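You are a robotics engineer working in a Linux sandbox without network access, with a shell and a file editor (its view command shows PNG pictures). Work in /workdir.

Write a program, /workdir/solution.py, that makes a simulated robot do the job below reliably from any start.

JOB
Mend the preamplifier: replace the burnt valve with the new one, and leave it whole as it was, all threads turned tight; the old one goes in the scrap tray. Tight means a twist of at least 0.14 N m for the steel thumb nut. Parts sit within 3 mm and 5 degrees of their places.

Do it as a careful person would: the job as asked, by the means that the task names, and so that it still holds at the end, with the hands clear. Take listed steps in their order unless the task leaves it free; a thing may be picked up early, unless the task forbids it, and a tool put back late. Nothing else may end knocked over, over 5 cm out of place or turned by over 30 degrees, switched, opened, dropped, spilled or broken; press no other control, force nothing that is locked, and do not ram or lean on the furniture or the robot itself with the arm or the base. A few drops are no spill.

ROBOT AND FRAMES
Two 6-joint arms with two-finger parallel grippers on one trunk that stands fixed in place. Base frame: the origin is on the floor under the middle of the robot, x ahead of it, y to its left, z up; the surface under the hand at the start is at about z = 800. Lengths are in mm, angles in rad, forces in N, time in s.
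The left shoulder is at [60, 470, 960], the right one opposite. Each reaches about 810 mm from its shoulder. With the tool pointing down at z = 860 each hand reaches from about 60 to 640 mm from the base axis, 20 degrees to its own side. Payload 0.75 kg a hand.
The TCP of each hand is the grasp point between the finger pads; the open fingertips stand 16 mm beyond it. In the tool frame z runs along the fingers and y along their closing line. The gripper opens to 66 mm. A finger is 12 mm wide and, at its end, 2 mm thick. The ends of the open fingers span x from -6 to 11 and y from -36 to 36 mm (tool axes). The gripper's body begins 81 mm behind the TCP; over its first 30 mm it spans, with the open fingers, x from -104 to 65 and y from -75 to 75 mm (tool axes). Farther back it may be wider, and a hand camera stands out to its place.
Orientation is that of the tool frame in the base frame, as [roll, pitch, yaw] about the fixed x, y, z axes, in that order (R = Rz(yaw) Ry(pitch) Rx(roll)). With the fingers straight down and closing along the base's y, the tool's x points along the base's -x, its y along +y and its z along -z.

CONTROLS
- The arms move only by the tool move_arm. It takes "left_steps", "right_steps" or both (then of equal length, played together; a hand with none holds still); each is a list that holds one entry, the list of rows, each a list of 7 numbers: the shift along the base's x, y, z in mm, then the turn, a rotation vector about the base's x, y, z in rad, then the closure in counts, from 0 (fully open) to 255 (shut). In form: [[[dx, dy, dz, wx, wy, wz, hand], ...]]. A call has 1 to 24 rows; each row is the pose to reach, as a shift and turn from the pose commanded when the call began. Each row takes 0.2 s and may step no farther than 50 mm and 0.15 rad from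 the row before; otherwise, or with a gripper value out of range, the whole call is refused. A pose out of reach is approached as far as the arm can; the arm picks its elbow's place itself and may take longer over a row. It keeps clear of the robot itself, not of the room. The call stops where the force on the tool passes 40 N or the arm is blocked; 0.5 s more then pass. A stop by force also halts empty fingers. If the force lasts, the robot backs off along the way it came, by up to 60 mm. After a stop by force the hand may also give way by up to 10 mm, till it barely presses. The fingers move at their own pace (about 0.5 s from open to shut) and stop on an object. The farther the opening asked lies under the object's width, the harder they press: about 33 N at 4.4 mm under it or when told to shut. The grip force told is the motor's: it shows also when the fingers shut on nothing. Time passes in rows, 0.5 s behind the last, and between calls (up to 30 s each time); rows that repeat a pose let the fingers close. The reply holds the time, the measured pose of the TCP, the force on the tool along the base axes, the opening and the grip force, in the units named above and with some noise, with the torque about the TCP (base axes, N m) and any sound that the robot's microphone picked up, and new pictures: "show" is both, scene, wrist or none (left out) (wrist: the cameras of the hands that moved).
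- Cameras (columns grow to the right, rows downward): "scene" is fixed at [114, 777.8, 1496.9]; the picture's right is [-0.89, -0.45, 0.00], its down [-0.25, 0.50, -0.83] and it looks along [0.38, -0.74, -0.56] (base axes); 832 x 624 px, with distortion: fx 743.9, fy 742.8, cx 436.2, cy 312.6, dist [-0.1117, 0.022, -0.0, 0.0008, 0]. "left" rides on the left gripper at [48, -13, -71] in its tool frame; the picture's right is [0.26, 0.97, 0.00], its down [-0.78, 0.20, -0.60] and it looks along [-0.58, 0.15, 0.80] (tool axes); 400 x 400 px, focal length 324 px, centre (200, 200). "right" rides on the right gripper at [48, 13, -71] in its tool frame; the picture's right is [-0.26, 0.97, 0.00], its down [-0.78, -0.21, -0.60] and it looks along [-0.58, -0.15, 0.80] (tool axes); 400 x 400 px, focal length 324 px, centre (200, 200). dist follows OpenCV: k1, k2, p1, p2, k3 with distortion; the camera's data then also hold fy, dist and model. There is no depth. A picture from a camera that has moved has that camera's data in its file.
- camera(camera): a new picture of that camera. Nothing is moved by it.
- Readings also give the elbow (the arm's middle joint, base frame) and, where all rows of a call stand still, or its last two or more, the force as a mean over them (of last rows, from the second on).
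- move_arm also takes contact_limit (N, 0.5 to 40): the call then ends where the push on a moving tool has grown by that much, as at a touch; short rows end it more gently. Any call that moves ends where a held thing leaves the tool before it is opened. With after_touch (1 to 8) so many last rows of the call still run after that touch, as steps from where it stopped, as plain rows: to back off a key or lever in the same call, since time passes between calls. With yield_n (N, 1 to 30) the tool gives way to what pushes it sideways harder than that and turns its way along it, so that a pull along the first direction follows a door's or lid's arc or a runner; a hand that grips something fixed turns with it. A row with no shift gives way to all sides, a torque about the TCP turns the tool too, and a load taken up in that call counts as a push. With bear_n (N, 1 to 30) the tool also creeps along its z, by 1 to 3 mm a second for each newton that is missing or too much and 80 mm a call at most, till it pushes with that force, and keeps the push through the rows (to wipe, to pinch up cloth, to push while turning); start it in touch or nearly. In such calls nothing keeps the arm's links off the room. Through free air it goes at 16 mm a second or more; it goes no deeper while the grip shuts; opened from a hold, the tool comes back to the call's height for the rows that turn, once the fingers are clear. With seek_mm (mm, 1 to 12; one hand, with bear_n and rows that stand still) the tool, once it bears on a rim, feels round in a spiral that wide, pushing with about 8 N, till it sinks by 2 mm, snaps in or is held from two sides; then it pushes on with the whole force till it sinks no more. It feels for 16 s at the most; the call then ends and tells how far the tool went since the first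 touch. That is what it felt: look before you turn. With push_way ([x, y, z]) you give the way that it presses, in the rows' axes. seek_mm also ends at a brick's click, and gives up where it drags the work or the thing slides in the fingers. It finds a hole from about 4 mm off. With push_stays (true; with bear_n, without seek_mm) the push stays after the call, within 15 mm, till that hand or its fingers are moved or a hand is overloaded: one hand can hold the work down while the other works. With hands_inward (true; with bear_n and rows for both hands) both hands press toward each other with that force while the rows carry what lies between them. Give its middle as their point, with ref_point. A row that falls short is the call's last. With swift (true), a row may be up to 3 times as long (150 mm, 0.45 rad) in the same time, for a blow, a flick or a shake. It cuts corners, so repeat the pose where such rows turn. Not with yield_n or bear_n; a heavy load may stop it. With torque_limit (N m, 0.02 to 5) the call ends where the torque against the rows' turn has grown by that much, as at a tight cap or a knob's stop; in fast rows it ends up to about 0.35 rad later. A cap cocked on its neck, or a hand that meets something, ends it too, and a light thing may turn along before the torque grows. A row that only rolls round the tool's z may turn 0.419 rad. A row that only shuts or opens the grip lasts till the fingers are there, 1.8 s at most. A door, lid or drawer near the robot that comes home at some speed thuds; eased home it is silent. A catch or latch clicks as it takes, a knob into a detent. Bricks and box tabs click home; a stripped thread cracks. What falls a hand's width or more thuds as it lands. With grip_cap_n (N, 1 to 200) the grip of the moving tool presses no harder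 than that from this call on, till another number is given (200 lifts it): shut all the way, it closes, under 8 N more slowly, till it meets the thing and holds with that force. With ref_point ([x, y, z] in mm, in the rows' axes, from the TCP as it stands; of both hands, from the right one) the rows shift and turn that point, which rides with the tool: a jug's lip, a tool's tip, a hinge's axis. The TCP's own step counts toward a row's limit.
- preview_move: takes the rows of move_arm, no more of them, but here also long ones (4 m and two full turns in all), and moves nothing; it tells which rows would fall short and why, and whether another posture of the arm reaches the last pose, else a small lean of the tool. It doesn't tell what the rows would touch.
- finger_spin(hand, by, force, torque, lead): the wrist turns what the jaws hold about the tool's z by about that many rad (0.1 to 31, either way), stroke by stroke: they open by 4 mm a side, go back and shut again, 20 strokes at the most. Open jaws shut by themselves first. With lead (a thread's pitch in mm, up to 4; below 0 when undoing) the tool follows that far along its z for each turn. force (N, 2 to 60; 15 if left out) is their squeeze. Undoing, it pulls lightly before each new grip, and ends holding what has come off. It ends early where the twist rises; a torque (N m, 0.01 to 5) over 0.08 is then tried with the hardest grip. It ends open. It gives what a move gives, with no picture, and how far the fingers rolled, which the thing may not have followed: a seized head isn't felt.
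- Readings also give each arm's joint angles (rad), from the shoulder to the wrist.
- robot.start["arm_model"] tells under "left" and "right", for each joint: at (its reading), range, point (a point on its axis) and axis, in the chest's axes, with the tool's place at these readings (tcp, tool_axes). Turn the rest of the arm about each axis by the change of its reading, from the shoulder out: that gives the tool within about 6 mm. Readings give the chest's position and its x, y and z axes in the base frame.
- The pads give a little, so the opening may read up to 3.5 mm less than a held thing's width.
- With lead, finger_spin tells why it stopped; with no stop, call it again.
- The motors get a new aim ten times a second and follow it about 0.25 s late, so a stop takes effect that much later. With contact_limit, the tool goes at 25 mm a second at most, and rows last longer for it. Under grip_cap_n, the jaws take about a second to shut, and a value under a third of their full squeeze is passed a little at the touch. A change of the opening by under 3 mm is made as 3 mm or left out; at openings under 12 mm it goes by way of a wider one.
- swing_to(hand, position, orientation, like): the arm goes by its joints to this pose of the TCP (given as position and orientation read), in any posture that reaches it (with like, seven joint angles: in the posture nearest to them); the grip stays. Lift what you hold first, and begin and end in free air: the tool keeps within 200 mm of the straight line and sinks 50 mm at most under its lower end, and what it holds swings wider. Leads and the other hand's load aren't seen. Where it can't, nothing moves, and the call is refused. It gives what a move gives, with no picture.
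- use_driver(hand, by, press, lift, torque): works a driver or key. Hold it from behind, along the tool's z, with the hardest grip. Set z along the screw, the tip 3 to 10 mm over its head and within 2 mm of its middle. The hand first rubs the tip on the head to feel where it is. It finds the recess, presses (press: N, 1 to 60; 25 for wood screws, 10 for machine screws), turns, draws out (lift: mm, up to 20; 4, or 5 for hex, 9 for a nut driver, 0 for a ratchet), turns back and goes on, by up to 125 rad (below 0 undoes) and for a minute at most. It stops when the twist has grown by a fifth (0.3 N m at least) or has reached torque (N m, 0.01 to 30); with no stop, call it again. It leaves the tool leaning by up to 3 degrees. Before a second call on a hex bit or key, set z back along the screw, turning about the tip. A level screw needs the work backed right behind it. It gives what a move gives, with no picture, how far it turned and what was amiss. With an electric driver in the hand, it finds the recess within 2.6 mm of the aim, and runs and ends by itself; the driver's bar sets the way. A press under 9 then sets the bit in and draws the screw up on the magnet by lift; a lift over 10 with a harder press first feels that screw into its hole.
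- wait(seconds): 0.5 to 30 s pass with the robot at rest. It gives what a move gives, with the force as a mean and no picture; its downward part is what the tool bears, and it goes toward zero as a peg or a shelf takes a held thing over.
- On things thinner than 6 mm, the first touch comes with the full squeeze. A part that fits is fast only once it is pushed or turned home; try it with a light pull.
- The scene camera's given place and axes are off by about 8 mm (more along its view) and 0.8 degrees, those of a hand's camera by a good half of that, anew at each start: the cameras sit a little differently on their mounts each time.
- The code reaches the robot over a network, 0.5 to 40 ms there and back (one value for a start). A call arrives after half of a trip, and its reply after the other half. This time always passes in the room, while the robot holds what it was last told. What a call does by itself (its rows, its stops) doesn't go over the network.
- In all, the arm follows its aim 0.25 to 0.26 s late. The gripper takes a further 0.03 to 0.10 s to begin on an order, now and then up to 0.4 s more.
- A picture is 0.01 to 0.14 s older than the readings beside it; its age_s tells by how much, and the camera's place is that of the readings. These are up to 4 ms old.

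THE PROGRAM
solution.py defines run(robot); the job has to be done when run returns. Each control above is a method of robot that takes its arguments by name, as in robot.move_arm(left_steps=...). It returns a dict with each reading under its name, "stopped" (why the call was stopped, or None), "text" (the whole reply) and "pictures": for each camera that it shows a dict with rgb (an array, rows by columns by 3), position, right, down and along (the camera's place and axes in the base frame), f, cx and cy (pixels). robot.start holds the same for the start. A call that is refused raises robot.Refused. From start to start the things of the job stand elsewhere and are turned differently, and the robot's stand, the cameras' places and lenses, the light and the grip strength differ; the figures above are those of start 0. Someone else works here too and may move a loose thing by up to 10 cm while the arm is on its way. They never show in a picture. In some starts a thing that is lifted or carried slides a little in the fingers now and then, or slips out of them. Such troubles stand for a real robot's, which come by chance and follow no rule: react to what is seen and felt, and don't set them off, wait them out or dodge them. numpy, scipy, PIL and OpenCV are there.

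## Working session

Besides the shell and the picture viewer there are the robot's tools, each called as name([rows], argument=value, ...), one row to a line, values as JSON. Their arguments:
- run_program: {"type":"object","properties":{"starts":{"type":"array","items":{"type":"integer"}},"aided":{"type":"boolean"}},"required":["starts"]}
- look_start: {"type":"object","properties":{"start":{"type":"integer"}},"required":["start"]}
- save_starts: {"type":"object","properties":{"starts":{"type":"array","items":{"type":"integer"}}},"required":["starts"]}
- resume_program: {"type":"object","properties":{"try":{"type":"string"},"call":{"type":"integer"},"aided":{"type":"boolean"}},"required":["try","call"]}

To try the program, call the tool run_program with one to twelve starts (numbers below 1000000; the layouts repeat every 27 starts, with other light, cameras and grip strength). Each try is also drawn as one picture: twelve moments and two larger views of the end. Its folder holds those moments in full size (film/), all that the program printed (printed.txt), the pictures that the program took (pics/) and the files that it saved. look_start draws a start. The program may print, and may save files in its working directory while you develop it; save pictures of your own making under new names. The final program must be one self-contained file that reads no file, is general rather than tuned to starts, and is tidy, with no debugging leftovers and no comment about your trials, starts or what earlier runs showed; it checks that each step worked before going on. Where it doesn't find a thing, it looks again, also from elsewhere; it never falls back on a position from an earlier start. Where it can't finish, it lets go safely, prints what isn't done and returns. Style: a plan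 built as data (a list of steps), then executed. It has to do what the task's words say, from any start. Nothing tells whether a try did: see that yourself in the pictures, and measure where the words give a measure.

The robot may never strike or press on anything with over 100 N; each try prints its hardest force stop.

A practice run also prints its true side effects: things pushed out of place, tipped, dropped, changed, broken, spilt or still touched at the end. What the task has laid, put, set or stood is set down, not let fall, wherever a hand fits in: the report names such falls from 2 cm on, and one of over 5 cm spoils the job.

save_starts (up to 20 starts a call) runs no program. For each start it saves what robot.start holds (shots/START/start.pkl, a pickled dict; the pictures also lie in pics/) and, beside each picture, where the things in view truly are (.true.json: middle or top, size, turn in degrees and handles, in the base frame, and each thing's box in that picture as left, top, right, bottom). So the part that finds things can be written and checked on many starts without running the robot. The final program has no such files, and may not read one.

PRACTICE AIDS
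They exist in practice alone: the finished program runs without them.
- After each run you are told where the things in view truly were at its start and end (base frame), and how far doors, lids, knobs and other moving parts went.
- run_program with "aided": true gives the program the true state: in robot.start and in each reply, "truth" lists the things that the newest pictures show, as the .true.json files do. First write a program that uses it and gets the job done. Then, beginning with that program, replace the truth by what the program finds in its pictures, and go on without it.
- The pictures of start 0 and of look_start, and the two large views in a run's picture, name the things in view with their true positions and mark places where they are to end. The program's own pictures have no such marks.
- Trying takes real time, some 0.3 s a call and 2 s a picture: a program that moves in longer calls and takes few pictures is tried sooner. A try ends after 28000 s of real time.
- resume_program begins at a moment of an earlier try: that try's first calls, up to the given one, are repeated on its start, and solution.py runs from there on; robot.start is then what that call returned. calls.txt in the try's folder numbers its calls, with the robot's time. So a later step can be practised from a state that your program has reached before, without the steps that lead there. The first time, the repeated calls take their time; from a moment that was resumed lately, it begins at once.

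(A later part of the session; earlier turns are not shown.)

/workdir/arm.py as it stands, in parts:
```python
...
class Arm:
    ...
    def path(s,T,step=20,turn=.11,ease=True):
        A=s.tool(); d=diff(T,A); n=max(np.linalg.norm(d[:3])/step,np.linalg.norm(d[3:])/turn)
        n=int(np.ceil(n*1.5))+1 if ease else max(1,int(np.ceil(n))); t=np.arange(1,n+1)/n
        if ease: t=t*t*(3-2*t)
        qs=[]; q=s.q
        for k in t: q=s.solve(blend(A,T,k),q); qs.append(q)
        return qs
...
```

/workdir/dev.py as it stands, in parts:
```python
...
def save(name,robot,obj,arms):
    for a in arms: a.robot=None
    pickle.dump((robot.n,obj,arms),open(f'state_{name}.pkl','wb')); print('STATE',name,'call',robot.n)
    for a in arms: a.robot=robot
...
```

run_program(starts=[400,401,402,403,404,405,406,407,408,409,410,411])

```text
start 400: the program ran to its end; ended at 999 s after 692 calls; force stops 0; side effects: none; picture: runs/094_start400/film.png
truly, at the start (base frame, mm): valve guard middle [390.0, 165.0, 933.0], turned -90.0 degrees; tall valve middle [390.0, 215.0, 898.0], turned -90.0 degrees; tall valve middle [390.0, 115.0, 898.0], turned -90.0 degrees; new valve middle [310.0, -45.0, 846.0], turned 90.0 degrees; screening can middle [390.0, 165.0, 891.0], turned -90.0 degrees; steel thumb nut middle [390.0, 255.0, 949.0], turned -90.0 degrees; steel thumb nut middle [390.0, 75.0, 949.0], turned -90.0 degrees; burnt valve middle [390.0, 165.0, 889.0], turned -90.0 degrees; scrap tray top [415.0, -46.0, 819.0], turned -15.0 degrees; preamplifier chassis middle [414.0, 165.0, 884.0], turned -90.0 degrees; map sheet middle [350.0, -530.0, 800.0], its own corners [[455.0, -381.0, 800.0], [245.0, -381.0, 800.0], [245.0, -678.0, 800.0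], [455.0, -678.0, 800.0]], 100% lying open; repair board middle [380.0, 195.0, 813.0], turned -90.0 degrees; preamplifier leaflet middle [640.0, 319.0, 933.0], turned -90.0 degrees
truly, at the end (base frame, mm): valve guard middle [380.0, 172.0, 933.0], turned -92.0 degrees; tall valve middle [382.0, 222.0, 898.0], turned -92.0 degrees; tall valve middle [379.0, 122.0, 898.0], turned -92.0 degrees; new valve middle [381.0, 172.0, 888.0], turned 89.0 degrees; screening can middle [381.0, 172.0, 891.0], turned -92.0 degrees; steel thumb nut middle [383.0, 262.0, 949.0], turned -20.0 degrees; steel thumb nut middle [378.0, 82.0, 949.0], turned -172.0 degrees; burnt valve middle [416.0, -45.0, 829.0], turned 137.0 degrees; scrap tray top [415.0, -46.0, 819.0], turned -15.0 degrees; map sheet middle [350.0, -530.0, 800.0], its own corners [[455.0, -381.0, 800.0], [245.0, -381.0, 800.0], [245.0, -678.0, 800.0], [455.0, -678.0, 800.0]], 100% lying open; preamplifier chassis middle [405.0, 171.0, 884.0], turned -92.0 degrees; repair board middle [380.0, 195.0, 813.0], turned -90.0 degrees; preamplifier leaflet middle [640.0, 319.0, 933.0], turned -90.0 degrees; box tag middle [600.0, -410.0, 800.0], turned -86.0 degrees; box tag middle [600.0, -485.0, 800.0], turned -95.0 degrees; magnifying glass middle [585.0, -615.0, 809.0], turned 177.0 degrees
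put_on guard: the guard catches on the way down
put_on guard: the guard catches on the way down
put_on guard: the guard catches on the way down
The preamplifier is mended.

start 401: the program ran to its end; ended at 974 s after 667 calls; force stops 0; side effects: none; picture: runs/094_start401/film.png
truly, at the start (base frame, mm): valve guard middle [440.0, 165.0, 933.0], turned -90.0 degrees; tall valve middle [440.0, 215.0, 898.0], turned -90.0 degrees; tall valve middle [440.0, 115.0, 898.0], turned -90.0 degrees; new valve middle [360.0, -45.0, 846.0], turned 90.0 degrees; screening can middle [440.0, 165.0, 891.0], turned -90.0 degrees; steel thumb nut middle [440.0, 255.0, 949.0], turned -90.0 degrees; steel thumb nut middle [440.0, 75.0, 949.0], turned -90.0 degrees; scrap tray top [437.0, -40.0, 819.0], turned -102.0 degrees; scrap tray middle [437.0, -40.0, 828.0], turned -102.0 degrees; preamplifier chassis middle [464.0, 165.0, 884.0], turned -90.0 degrees; repair board middle [430.0, 195.0, 813.0], turned -90.0 degrees
truly, at the end (base frame, mm): valve guard middle [439.0, 167.0, 933.0], turned -91.0 degrees; tall valve middle [441.0, 216.0, 898.0], turned -91.0 degrees; tall valve middle [439.0, 116.0, 898.0], turned -91.0 degrees; new valve middle [440.0, 166.0, 889.0], turned 60.0 degrees; screening can middle [440.0, 166.0, 891.0], turned -90.0 degrees; steel thumb nut middle [442.0, 256.0, 949.0], turned -18.0 degrees; steel thumb nut middle [438.0, 76.0, 949.0], turned -32.0 degrees; map sheet middle [400.0, -530.0, 800.0], its own corners [[505.0, -381.0, 800.0], [295.0, -381.0, 800.0], [295.0, -678.0, 800.0], [505.0, -678.0, 800.0]], 100% lying open; repair board middle [430.0, 195.0, 813.0], turned -90.0 degrees; preamplifier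 chassis middle [464.0, 166.0, 884.0], turned -91.0 degrees
The preamplifier is mended.

start 402: the program ran to its end; ended at 905 s after 602 calls; force stops 0; side effects: none; picture: runs/094_start402/film.png
truly, at the start (base frame, mm): valve guard middle [490.0, 215.0, 933.0], turned -90.0 degrees; tall valve middle [490.0, 265.0, 898.0], turned -90.0 degrees; tall valve middle [490.0, 165.0, 898.0], turned -90.0 degrees; new valve middle [410.0, 5.0, 846.0], turned 90.0 degrees; screening can middle [490.0, 215.0, 891.0], turned -90.0 degrees; steel thumb nut middle [490.0, 305.0, 949.0], turned -90.0 degrees; steel thumb nut middle [490.0, 125.0, 949.0], turned -90.0 degrees; scrap tray top [404.0, -85.0, 819.0], turned -28.0 degrees; preamplifier chassis middle [514.0, 215.0, 884.0], turned -90.0 degrees; repair board middle [480.0, 245.0, 813.0], turned -90.0 degrees; map sheet middle [450.0, -480.0, 800.0], its own corners [[555.0, -331.0, 800.0], [345.0, -331.0, 800.0], [345.0, -628.0, 800.0], [555.0, -628.0, 800.0]], 100% lying open; scrap tray middle [404.0, -85.0, 828.0], turned -28.0 degrees
truly, at the end (base frame, mm): valve guard middle [488.0, 215.0, 933.0], turned -90.0 degrees; tall valve middle [489.0, 265.0, 898.0], turned -90.0 degrees; tall valve middle [490.0, 165.0, 898.0], turned -90.0 degrees; new valve middle [489.0, 215.0, 889.0], turned 91.0 degrees; screening can middle [489.0, 215.0, 891.0], turned -90.0 degrees; steel thumb nut middle [489.0, 305.0, 949.0], turned 172.0 degrees; steel thumb nut middle [490.0, 125.0, 949.0], turned -13.0 degrees; map sheet middle [450.0, -480.0, 800.0], its own corners [[555.0, -331.0, 800.0], [345.0, -331.0, 800.0], [345.0, -628.0, 800.0], [555.0, -628.0, 800.0]], 100%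 lying open; repair board middle [480.0, 245.0, 813.0], turned -90.0 degrees; preamplifier chassis middle [514.0, 215.0, 884.0], turned -90.0 degrees
The preamplifier is mended.

start 403: the program ran to its end; ended at 1061 s after 743 calls; force stops 0; side effects: none; picture: runs/094_start403/film.png
truly, at the start (base frame, mm): valve guard middle [390.0, 65.0, 933.0], turned -90.0 degrees; tall valve middle [390.0, 115.0, 898.0], turned -90.0 degrees; tall valve middle [390.0, 15.0, 898.0], turned -90.0 degrees; new valve middle [310.0, -145.0, 846.0], turned 90.0 degrees; screening can middle [390.0, 65.0, 891.0], turned -90.0 degrees; steel thumb nut middle [390.0, 155.0, 949.0], turned -90.0 degrees; steel thumb nut middle [390.0, -25.0, 949.0], turned -90.0 degrees; burnt valve middle [390.0, 65.0, 889.0], turned -90.0 degrees; scrap tray top [411.0, -117.0, 819.0], turned -180.0 degrees; preamplifier chassis middle [414.0, 65.0, 884.0], turned -90.0 degrees; scrap tray middle [411.0, -117.0, 828.0], turned -180.0 degrees; repair board middle [380.0, 95.0, 813.0], turned -90.0 degrees; preamplifier leaflet middle [645.0, 225.0, 933.0], turned -89.0 degrees
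truly, at the end (base frame, mm): valve guard middle [390.0, 65.0, 933.0], turned -92.0 degrees; tall valve middle [393.0, 114.0, 898.0], turned -92.0 degrees; tall valve middle [390.0, 13.0, 898.0], turned -92.0 degrees; new valve middle [391.0, 64.0, 890.0], turned 88.0 degrees; screening can middle [391.0, 64.0, 891.0], turned -94.0 degrees; steel thumb nut middle [394.0, 154.0, 949.0], turned -47.0 degrees; steel thumb nut middle [389.0, -26.0, 949.0], turned -40.0 degrees; burnt valve middle [423.0, -119.0, 829.0], turned 74.0 degrees; scrap tray top [411.0, -117.0, 819.0], turned -180.0 degrees; map sheet middle [350.0, -630.0, 800.0], its own corners [[455.0, -481.0, 800.0], [245.0, -481.0, 800.0], [245.0, -778.0, 800.0], [455.0, -778.0, 800.0]], 100% lying open; loan card middle [580.0, 500.0, 801.0], turned -180.0 degrees; box tag middle [600.0, -510.0, 800.0], turned -86.0 degrees; booklet middle [600.0, -360.0, 803.0], turned -97.0 degrees; booklet middle [600.0, -360.0, 801.0], turned -86.0 degrees
The preamplifier is mended.

start 404: the program ran to its end; ended at 1024 s after 704 calls; force stops 0; side effects: none; picture: runs/094_start404/film.png
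truly, at the start (base frame, mm): valve guard middle [390.0, 65.0, 933.0], turned -90.0 degrees; tall valve middle [390.0, 115.0, 898.0], turned -90.0 degrees; tall valve middle [390.0, 15.0, 898.0], turned -90.0 degrees; new valve middle [310.0, -145.0, 846.0], turned 90.0 degrees; screening can middle [390.0, 65.0, 891.0], turned -90.0 degrees; steel thumb nut middle [390.0, 155.0, 949.0], turned -90.0 degrees; steel thumb nut middle [390.0, -25.0, 949.0], turned -90.0 degrees; burnt valve middle [390.0, 65.0, 889.0], turned -90.0 degrees; scrap tray top [339.0, -238.0, 819.0], turned -127.0 degrees; preamplifier chassis middle [414.0, 65.0, 884.0], turned -90.0 degrees; scrap tray middle [339.0, -238.0, 828.0], turned -127.0 degrees; repair board middle [380.0, 95.0, 813.0], turned -90.0 degrees; preamplifier leaflet middle [639.0, 219.0, 933.0], turned -89.0 degrees
truly, at the end (base frame, mm): valve guard middle [391.0, 68.0, 933.0], turned -88.0 degrees; tall valve middle [390.0, 117.0, 898.0], turned -88.0 degrees; tall valve middle [393.0, 17.0, 898.0], turned -88.0 degrees; new valve middle [392.0, 67.0, 889.0], turned 92.0 degrees; screening can middle [392.0, 67.0, 891.0], turned -89.0 degrees; steel thumb nut middle [389.0, 157.0, 949.0], turned -18.0 degrees; steel thumb nut middle [394.0, -23.0, 949.0], turned -34.0 degrees; burnt valve middle [330.0, -245.0, 829.0], turned -46.0 degrees; scrap tray top [339.0, -238.0, 819.0], turned -127.0 degrees; scrap tray middle [339.0, -238.0, 828.0], turned -127.0 degrees; map sheet middle [350.0, -630.0, 800.0], its own corners [[455.0, -481.0, 800.0], [245.0, -481.0, 800.0], [245.0, -778.0, 800.0], [455.0, -778.0, 800.0]], 100% lying open; loan card middle [580.0, 500.0, 801.0], turned -180.0 degrees
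The preamplifier is mended.

start 405: the program ran to its end; ended at 1177 s after 782 calls; force stops 0; side effects: none; picture: runs/094_start405/film.png
truly, at the start (base frame, mm): valve guard middle [440.0, 115.0, 933.0], turned -90.0 degrees; tall valve middle [440.0, 165.0, 898.0], turned -90.0 degrees; tall valve middle [440.0, 65.0, 898.0], turned -90.0 degrees; new valve middle [360.0, -95.0, 846.0], turned 90.0 degrees; screening can middle [440.0, 115.0, 891.0], turned -90.0 degrees; steel thumb nut middle [440.0, 205.0, 949.0], turned -90.0 degrees; steel thumb nut middle [440.0, 25.0, 949.0], turned -90.0 degrees; burnt valve middle [440.0, 115.0, 889.0], turned -90.0 degrees; scrap tray top [450.0, -124.0, 819.0], turned 130.0 degrees; preamplifier chassis middle [464.0, 115.0, 884.0], turned -90.0 degrees; repair board middle [430.0, 145.0, 813.0], turned -90.0 degrees; scrap tray middle [450.0, -124.0, 828.0], turned 130.0 degrees; preamplifier leaflet middle [690.0, 281.0, 933.0], turned -88.0 degrees
truly, at the end (base frame, mm): valve guard middle [442.0, 116.0, 933.0], turned -90.0 degrees; tall valve middle [443.0, 165.0, 898.0], turned -90.0 degrees; tall valve middle [442.0, 65.0, 898.0], turned -90.0 degrees; new valve middle [443.0, 115.0, 889.0], turned 151.0 degrees; screening can middle [443.0, 115.0, 891.0], turned -94.0 degrees; steel thumb nut middle [443.0, 205.0, 949.0], turned -23.0 degrees; steel thumb nut middle [442.0, 25.0, 949.0], turned 9.0 degrees; burnt valve middle [452.0, -131.0, 829.0], turned 57.0 degrees; scrap tray top [450.0, -124.0, 819.0], turned 130.0 degrees; map sheet middle [400.0, -580.0, 800.0], its own corners [[505.0, -431.0, 800.0], [295.0, -431.0, 800.0], [295.0, -728.0, 800.0],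 [505.0, -728.0, 800.0]], 100% lying open
take_off right nut: stopped in row 7 (left hand): the held thing left the tool; the commanded pose is now the measured one
take_off right nut: there is no room for the right nut
take_off right nut: there is no room for the right nut
take_off right nut: there is no room for the right nut
take_off right nut: there is no room for the right nut
The preamplifier is mended.

start 406: the program ran to its end; ended at 999 s after 716 calls; force stops 0; side effects: none; picture: runs/094_start406/film.png
truly, at the start (base frame, mm): valve guard middle [440.0, 165.0, 933.0], turned -90.0 degrees; tall valve middle [440.0, 215.0, 898.0], turned -90.0 degrees; tall valve middle [440.0, 115.0, 898.0], turned -90.0 degrees; new valve middle [360.0, -45.0, 846.0], turned 90.0 degrees; screening can middle [440.0, 165.0, 891.0], turned -90.0 degrees; steel thumb nut middle [440.0, 255.0, 949.0], turned -90.0 degrees; steel thumb nut middle [440.0, 75.0, 949.0], turned -90.0 degrees; scrap tray top [400.0, -126.0, 819.0], turned -7.0 degrees; scrap tray middle [400.0, -126.0, 828.0], turned -7.0 degrees; preamplifier chassis middle [464.0, 165.0, 884.0], turned -90.0 degrees; repair board middle [430.0, 195.0, 813.0], turned -90.0 degrees
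truly, at the end (base frame, mm): valve guard middle [438.0, 168.0, 933.0], turned -92.0 degrees; tall valve middle [440.0, 217.0, 898.0], turned -92.0 degrees; tall valve middle [436.0, 117.0, 898.0], turned -92.0 degrees; new valve middle [438.0, 167.0, 889.0], turned 73.0 degrees; screening can middle [438.0, 167.0, 891.0], turned -91.0 degrees; steel thumb nut middle [442.0, 257.0, 949.0], turned -29.0 degrees; steel thumb nut middle [435.0, 77.0, 949.0], turned -18.0 degrees; map sheet middle [400.0, -530.0, 800.0], its own corners [[505.0, -381.0, 800.0], [295.0, -381.0, 800.0], [295.0, -678.0, 800.0], [505.0, -678.0, 800.0]], 100% lying open; repair board middle [430.0, 195.0, 813.0], turned -90.0 degrees; preamplifier chassis middle [463.0, 166.0, 884.0], turned -92.0 degrees
The preamplifier is mended.

start 407: the program ran to its end; ended at 934 s after 624 calls; force stops 0; side effects: none; picture: runs/094_start407/film.png
truly, at the start (base frame, mm): valve guard middle [440.0, 165.0, 933.0], turned -90.0 degrees; tall valve middle [440.0, 215.0, 898.0], turned -90.0 degrees; tall valve middle [440.0, 115.0, 898.0], turned -90.0 degrees; new valve middle [360.0, -45.0, 846.0], turned 90.0 degrees; screening can middle [440.0, 165.0, 891.0], turned -90.0 degrees; steel thumb nut middle [440.0, 255.0, 949.0], turned -90.0 degrees; steel thumb nut middle [440.0, 75.0, 949.0], turned -90.0 degrees; scrap tray top [469.0, -42.0, 819.0], turned -40.0 degrees; preamplifier chassis middle [464.0, 165.0, 884.0], turned -90.0 degrees; repair board middle [430.0, 195.0, 813.0], turned -90.0 degrees; map sheet middle [400.0, -530.0, 800.0], its own corners [[505.0, -381.0, 800.0], [295.0, -381.0, 800.0], [295.0, -678.0, 800.0], [505.0, -678.0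, 800.0]], 100% lying open; scrap tray middle [469.0, -42.0, 828.0], turned -40.0 degrees
truly, at the end (base frame, mm): valve guard middle [439.0, 167.0, 933.0], turned -92.0 degrees; tall valve middle [441.0, 217.0, 898.0], turned -92.0 degrees; tall valve middle [437.0, 117.0, 898.0], turned -92.0 degrees; new valve middle [439.0, 167.0, 889.0], turned 74.0 degrees; screening can middle [439.0, 167.0, 891.0], turned -94.0 degrees; steel thumb nut middle [442.0, 257.0, 949.0], turned -37.0 degrees; steel thumb nut middle [436.0, 77.0, 949.0], turned -50.0 degrees; burnt valve middle [478.0, -60.0, 829.0], turned -153.0 degrees; scrap tray top [469.0, -42.0, 819.0], turned -40.0 degrees; map sheet middle [400.0, -530.0, 800.0], its own corners [[505.0, -381.0, 800.0], [295.0, -381.0, 800.0], [295.0, -678.0, 800.0], [505.0, -678.0, 800.0]], 100% lying open; repair board middle [430.0, 195.0, 813.0], turned -90.0 degrees; preamplifier chassis middle [463.0, 166.0, 884.0], turned -92.0 degrees
The preamplifier is mended.

start 408: the program ran to its end; ended at 930 s after 604 calls; force stops 0; side effects: none; picture: runs/094_start408/film.png
truly, at the start (base frame, mm): valve guard middle [440.0, 215.0, 933.0], turned -90.0 degrees; tall valve middle [440.0, 265.0, 898.0], turned -90.0 degrees; tall valve middle [440.0, 165.0, 898.0], turned -90.0 degrees; new valve middle [360.0, 5.0, 846.0], turned 90.0 degrees; screening can middle [440.0, 215.0, 891.0], turned -90.0 degrees; steel thumb nut middle [440.0, 305.0, 949.0], turned -90.0 degrees; steel thumb nut middle [440.0, 125.0, 949.0], turned -90.0 degrees; burnt valve middle [440.0, 215.0, 889.0], turned -90.0 degrees; preamplifier chassis middle [464.0, 215.0, 884.0], turned -90.0 degrees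; repair board middle [430.0, 245.0, 813.0], turned -90.0 degrees; map sheet middle [400.0, -480.0, 800.0], its own corners [[505.0, -331.0, 800.0], [295.0, -331.0, 800.0], [295.0, -628.0, 800.0], [505.0, -628.0, 800.0]], 100% lying open; preamplifier leaflet middle [697.0, 364.0, 933.0], turned -89.0 degrees
truly, at the end (base frame, mm): valve guard middle [427.0, 221.0, 933.0], turned -90.0 degrees; tall valve middle [427.0, 270.0, 898.0], turned -90.0 degrees; tall valve middle [428.0, 170.0, 898.0], turned -90.0 degrees; new valve middle [427.0, 220.0, 889.0], turned 91.0 degrees; screening can middle [428.0, 220.0, 891.0], turned -90.0 degrees; steel thumb nut middle [427.0, 310.0, 949.0], turned 2.0 degrees; steel thumb nut middle [428.0, 130.0, 949.0], turned -12.0 degrees; map sheet middle [400.0, -480.0, 800.0], its own corners [[505.0, -331.0, 800.0], [295.0, -331.0, 800.0], [295.0, -628.0, 800.0], [505.0, -628.0, 800.0]], 100% lying open; preamplifier chassis middle [452.0, 221.0, 884.0], turned -90.0 degrees; repair board middle [430.0, 245.0, 813.0], turned -90.0 degrees
put_on guard: the guard catches on the way down
put_on right nut: the right nut is not where it was
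The preamplifier is mended.

start 409: the program ran to its end; ended at 1589 s after 937 calls; force stops 0; side effects: none; picture: runs/094_start409/film.png
truly, at the start (base frame, mm): valve guard middle [440.0, 165.0, 933.0], turned -90.0 degrees; tall valve middle [440.0, 215.0, 898.0], turned -90.0 degrees; tall valve middle [440.0, 115.0, 898.0], turned -90.0 degrees; new valve middle [360.0, -45.0, 846.0], turned 90.0 degrees; screening can middle [440.0, 165.0, 891.0], turned -90.0 degrees; steel thumb nut middle [440.0, 255.0, 949.0], turned -90.0 degrees; steel thumb nut middle [440.0, 75.0, 949.0], turned -90.0 degrees; scrap tray top [461.0, -28.0, 819.0], turned 97.0 degrees; preamplifier chassis middle [464.0, 165.0, 884.0], turned -90.0 degrees; repair board middle [430.0, 195.0, 813.0], turned -90.0 degrees; scrap tray middle [461.0, -28.0, 828.0], turned 97.0 degrees; preamplifier leaflet middle [683.0, 330.0, 933.0], turned -90.0 degrees
truly, at the end (base frame, mm): valve guard middle [424.0, 179.0, 933.0], turned -90.0 degrees; tall valve middle [425.0, 229.0, 898.0], turned -90.0 degrees; tall valve middle [424.0, 129.0, 898.0], turned -90.0 degrees; new valve middle [424.0, 179.0, 889.0], turned 91.0 degrees; screening can middle [425.0, 179.0, 891.0], turned -91.0 degrees; steel thumb nut middle [425.0, 269.0, 949.0], turned -15.0 degrees; steel thumb nut middle [424.0, 89.0, 949.0], turned -7.0 degrees; burnt valve middle [454.0, -28.0, 829.0], turned -105.0 degrees; scrap tray top [461.0, -28.0, 819.0], turned 97.0 degrees; map sheet middle [400.0, -530.0, 800.0], its own corners [[505.0, -381.0, 800.0], [295.0, -381.0, 800.0], [295.0, -678.0, 800.0], [505.0, -678.0, 800.0]], 100% lying open; preamplifier chassis middle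 [449.0, 179.0, 884.0], turned -90.0 degrees; repair board middle [430.0, 195.0, 813.0], turned -90.0 degrees
put_on right nut: stopped in row 8 (left hand): the held thing left the tool; the commanded pose is now the measured one
put_on right nut: stopped in row 6 (left hand): the held thing left the tool; the commanded pose is now the measured one
The preamplifier is mended.

start 410: the program ran to its end; ended at 1196 s after 862 calls; force stops 0; side effects: none; picture: runs/094_start410/film.png
truly, at the start (base frame, mm): valve guard middle [390.0, 115.0, 933.0], turned -90.0 degrees; tall valve middle [390.0, 165.0, 898.0], turned -90.0 degrees; tall valve middle [390.0, 65.0, 898.0], turned -90.0 degrees; new valve middle [310.0, -95.0, 846.0], turned 90.0 degrees; screening can middle [390.0, 115.0, 891.0], turned -90.0 degrees; steel thumb nut middle [390.0, 205.0, 949.0], turned -90.0 degrees; steel thumb nut middle [390.0, 25.0, 949.0], turned -90.0 degrees; scrap tray top [410.0, -80.0, 819.0], turned 77.0 degrees; preamplifier chassis middle [414.0, 115.0, 884.0], turned -90.0 degrees; scrap tray middle [410.0, -80.0, 828.0], turned 77.0 degrees; repair board middle [380.0, 145.0, 813.0], turned -90.0 degrees; preamplifier leaflet middle [645.0, 247.0, 933.0], turned -92.0 degrees
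truly, at the end (base frame, mm): valve guard middle [379.0, 123.0, 933.0], turned -91.0 degrees; tall valve middle [380.0, 172.0, 898.0], turned -91.0 degrees; tall valve middle [379.0, 72.0, 898.0], turned -91.0 degrees; new valve middle [380.0, 122.0, 889.0], turned 59.0 degrees; screening can middle [380.0, 122.0, 891.0], turned -91.0 degrees; steel thumb nut middle [381.0, 212.0, 949.0], turned -24.0 degrees; steel thumb nut middle [378.0, 32.0, 949.0], turned 174.0 degrees; burnt valve middle [414.0, -84.0, 829.0], turned 59.0 degrees; scrap tray top [410.0, -80.0, 819.0], turned 77.0 degrees; map sheet middle [350.0, -580.0, 800.0], its own corners [[455.0, -431.0, 800.0], [245.0, -431.0, 800.0], [245.0, -728.0, 800.0], [455.0, -728.0, 800.0]], 100% lying open; box tag middle [600.0, -460.0, 800.0], turned -86.0 degrees; preamplifier chassis middle [404.0, 122.0, 884.0], turned -91.0 degrees
put_on guard: the guard catches on the way down
put_on guard: the guard catches on the way down
put_on guard: the guard catches on the way down
put_on guard: the guard catches on the way down
put_on guard: the guard catches on the way down
The preamplifier is mended.

start 411: the program ran to its end; ended at 1037 s after 696 calls; force stops 0; side effects: none; picture: runs/094_start411/film.png
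truly, at the start (base frame, mm): valve guard middle [390.0, 65.0, 933.0], turned -90.0 degrees; tall valve middle [390.0, 115.0, 898.0], turned -90.0 degrees; tall valve middle [390.0, 15.0, 898.0], turned -90.0 degrees; new valve middle [310.0, -145.0, 846.0], turned 90.0 degrees; screening can middle [390.0, 65.0, 891.0], turned -90.0 degrees; steel thumb nut middle [390.0, 155.0, 949.0], turned -90.0 degrees; steel thumb nut middle [390.0, -25.0, 949.0], turned -90.0 degrees; scrap tray top [405.0, -128.0, 819.0], turned -164.0 degrees; preamplifier chassis middle [414.0, 65.0, 884.0], turned -90.0 degrees; scrap tray middle [405.0, -128.0, 828.0], turned -164.0 degrees; repair board middle [380.0, 95.0, 813.0], turned -90.0 degrees
truly, at the end (base frame, mm): valve guard middle [391.0, 69.0, 933.0], turned -87.0 degrees; tall valve middle [389.0, 118.0, 898.0], turned -87.0 degrees; tall valve middle [394.0, 19.0, 898.0], turned -87.0 degrees; new valve middle [391.0, 68.0, 889.0], turned 108.0 degrees; screening can middle [391.0, 68.0, 891.0], turned -87.0 degrees; steel thumb nut middle [386.0, 158.0, 949.0], turned -4.0 degrees; steel thumb nut middle [396.0, -21.0, 949.0], turned -26.0 degrees; burnt valve middle [407.0, -132.0, 829.0], turned -105.0 degrees; scrap tray top [405.0, -128.0, 819.0], turned -164.0 degrees; map sheet middle [350.0, -630.0, 800.0], its own corners [[455.0, -481.0, 800.0], [245.0, -481.0, 800.0], [245.0, -778.0, 800.0], [455.0, -778.0, 800.0]], 100% lying open; loan card middle [580.0, 500.0, 801.0], turned -180.0 degrees; scrap tray middle [405.0, -128.0, 828.0], turned -164.0 degrees
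The preamplifier is mended.
```

```bash
cd /workdir && ls runs/094_start401 && ls runs/094_start401/pics | tail -12 && ls runs/094_start401/film && ls *.py
```

```text
calls.txt
film
film.png
pics
printed.txt
solution.py
678_left.json
678_left.png
696_left.json
696_left.png
715_left.json
715_left.png
717_left.json
717_left.png
721_right.json
721_right.png
722_right.json
722_right.png
00_0s.png
01_42s.png
02_82s.png
03_118s.png
04_171s.png
05_241s.png
06_335s.png
07_465s.png
08_636s.png
09_745s.png
10_871s.png
11_974s.png
arm.py
ba.py
cal.py
dev.py
dev_solution.py
devrun.py
dims.py
e.py
e1.py
e2.py
e3.py
e4.py
ed.py
fin.py
final_070.py
fing.py
fuzz.py
fuzz2.py
fuzz_guard_stub.py
high_test.py
kin.py
look_test.py
mend.py
model.py
mont.py
off.py
plot.py
probe_test.py
rep.py
sim1.py
sim2.py
sk.py
solution.py
summ.py
t1.py
t10.py
t100.py
t101.py
t11.py
t2.py
t20.py
t21.py
t22.py
t23.py
t24.py
t25.py
t26.py
t27.py
t28.py
t29.py
t3.py
t30.py
t31.py
t32.py
t4.py
t40.py
t40h.py
t41.py
t42.py
t43.py
t44.py
t45.py
t46.py
t5.py
t50.py
t51.py
t52.py
t53.py
t54.py
t55.py
t56.py
t57.py
t58.py
t59.py
t6.py
t60.py
t61.py
t62.py
t7.py
t70.py
t71.py
t72.py
t73.py
t74.py
t75.py
t76.py
t77.py
t78.py
t79.py
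t8.py
t80.py
t81.py
t82.py
t83.py
t84.py
t85.py
t86.py
t9.py
t90.py
t91.py
t92.py
t93.py
t94.py
t95.py
t96.py
t97.py
t98.py
t99.py
undo_test.py
vis.py
zoom.py
```

View /workdir/runs/094_start401/film.png

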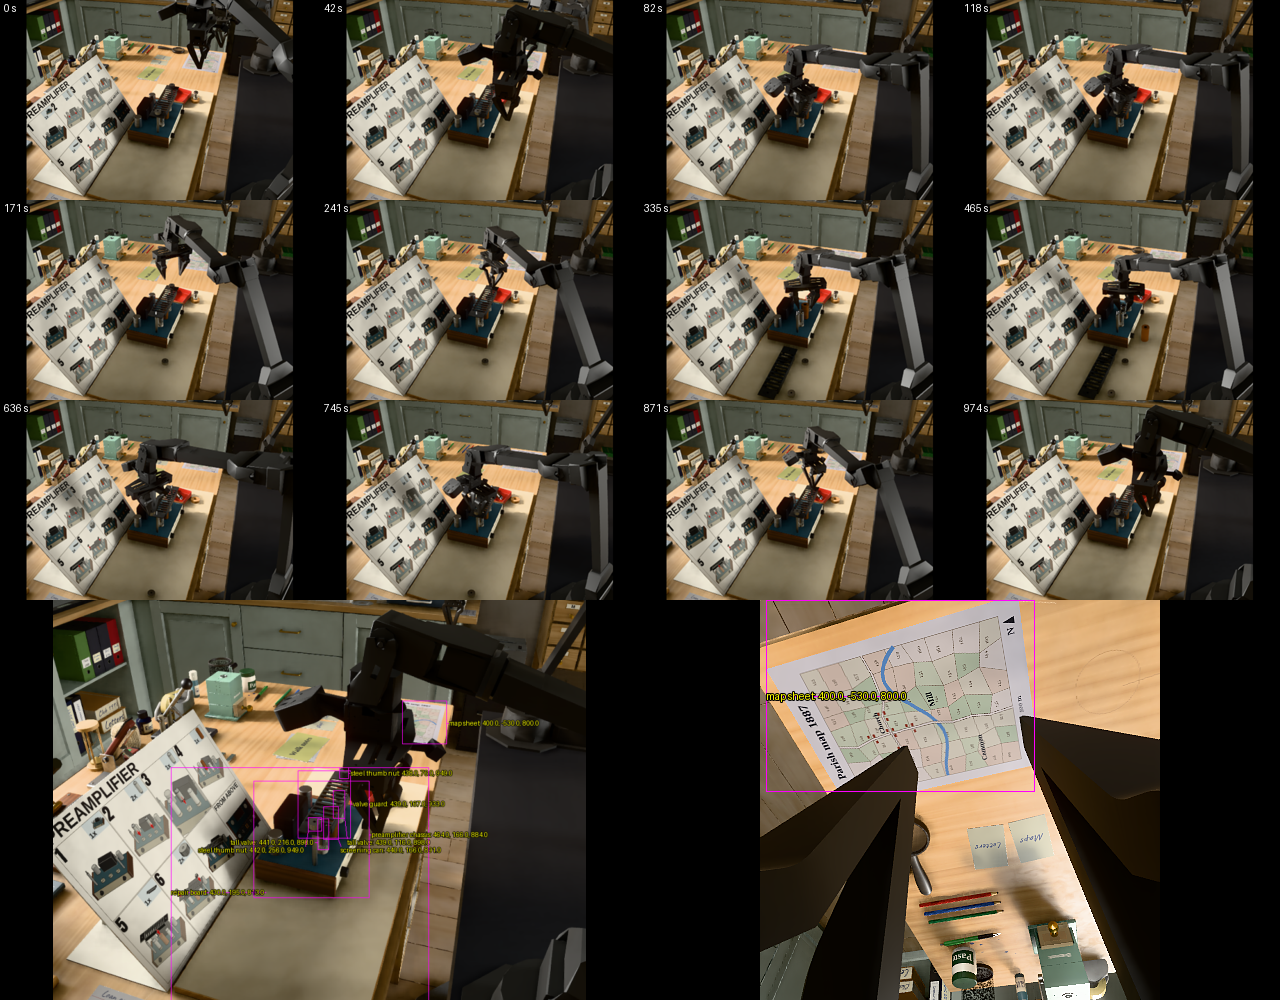

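```bash
cd /workdir && cat > m094.py <<'E'
import glob,os
from PIL import Image, ImageDraw
def last(run,cam,k):
    f=sorted(glob.glob(f'runs/{run}/pics/*_{cam}.png'),key=lambda p:int(os.path.basename(p).split('_')[0]))
    return f[-k:]
runs=['094_start%d'%s for s in (401,402,406,408)]
W=Image.new('RGB',(400*4,400*4))
for r,run in enumerate(runs):
    fs=last(run,'left',2)+last(run,'right',2)
    for c,f in enumerate(fs):
        im=Image.open(f).convert('RGB'); ImageDraw.Draw(im).text((4,4),run+' '+os.path.basename(f),fill=(255,255,0))
        W.paste(im,(400*c,400*r))
W.save('m094a.png')
E
python3 m094.py; tail -12 runs/094_start401/calls.txt | cut -c1-200
```

```text
656 952.6 s move_arm
657 953.6 s move_arm
658 954.3 s move_arm
659 955.6 s move_arm
660 955.7 s camera
661 958.5 s move_arm
662 958.5 s camera
663 963.3 s move_arm
664 968.5 s move_arm
665 968.5 s camera
666 968.5 s camera
667 973.7 s move_arm
```

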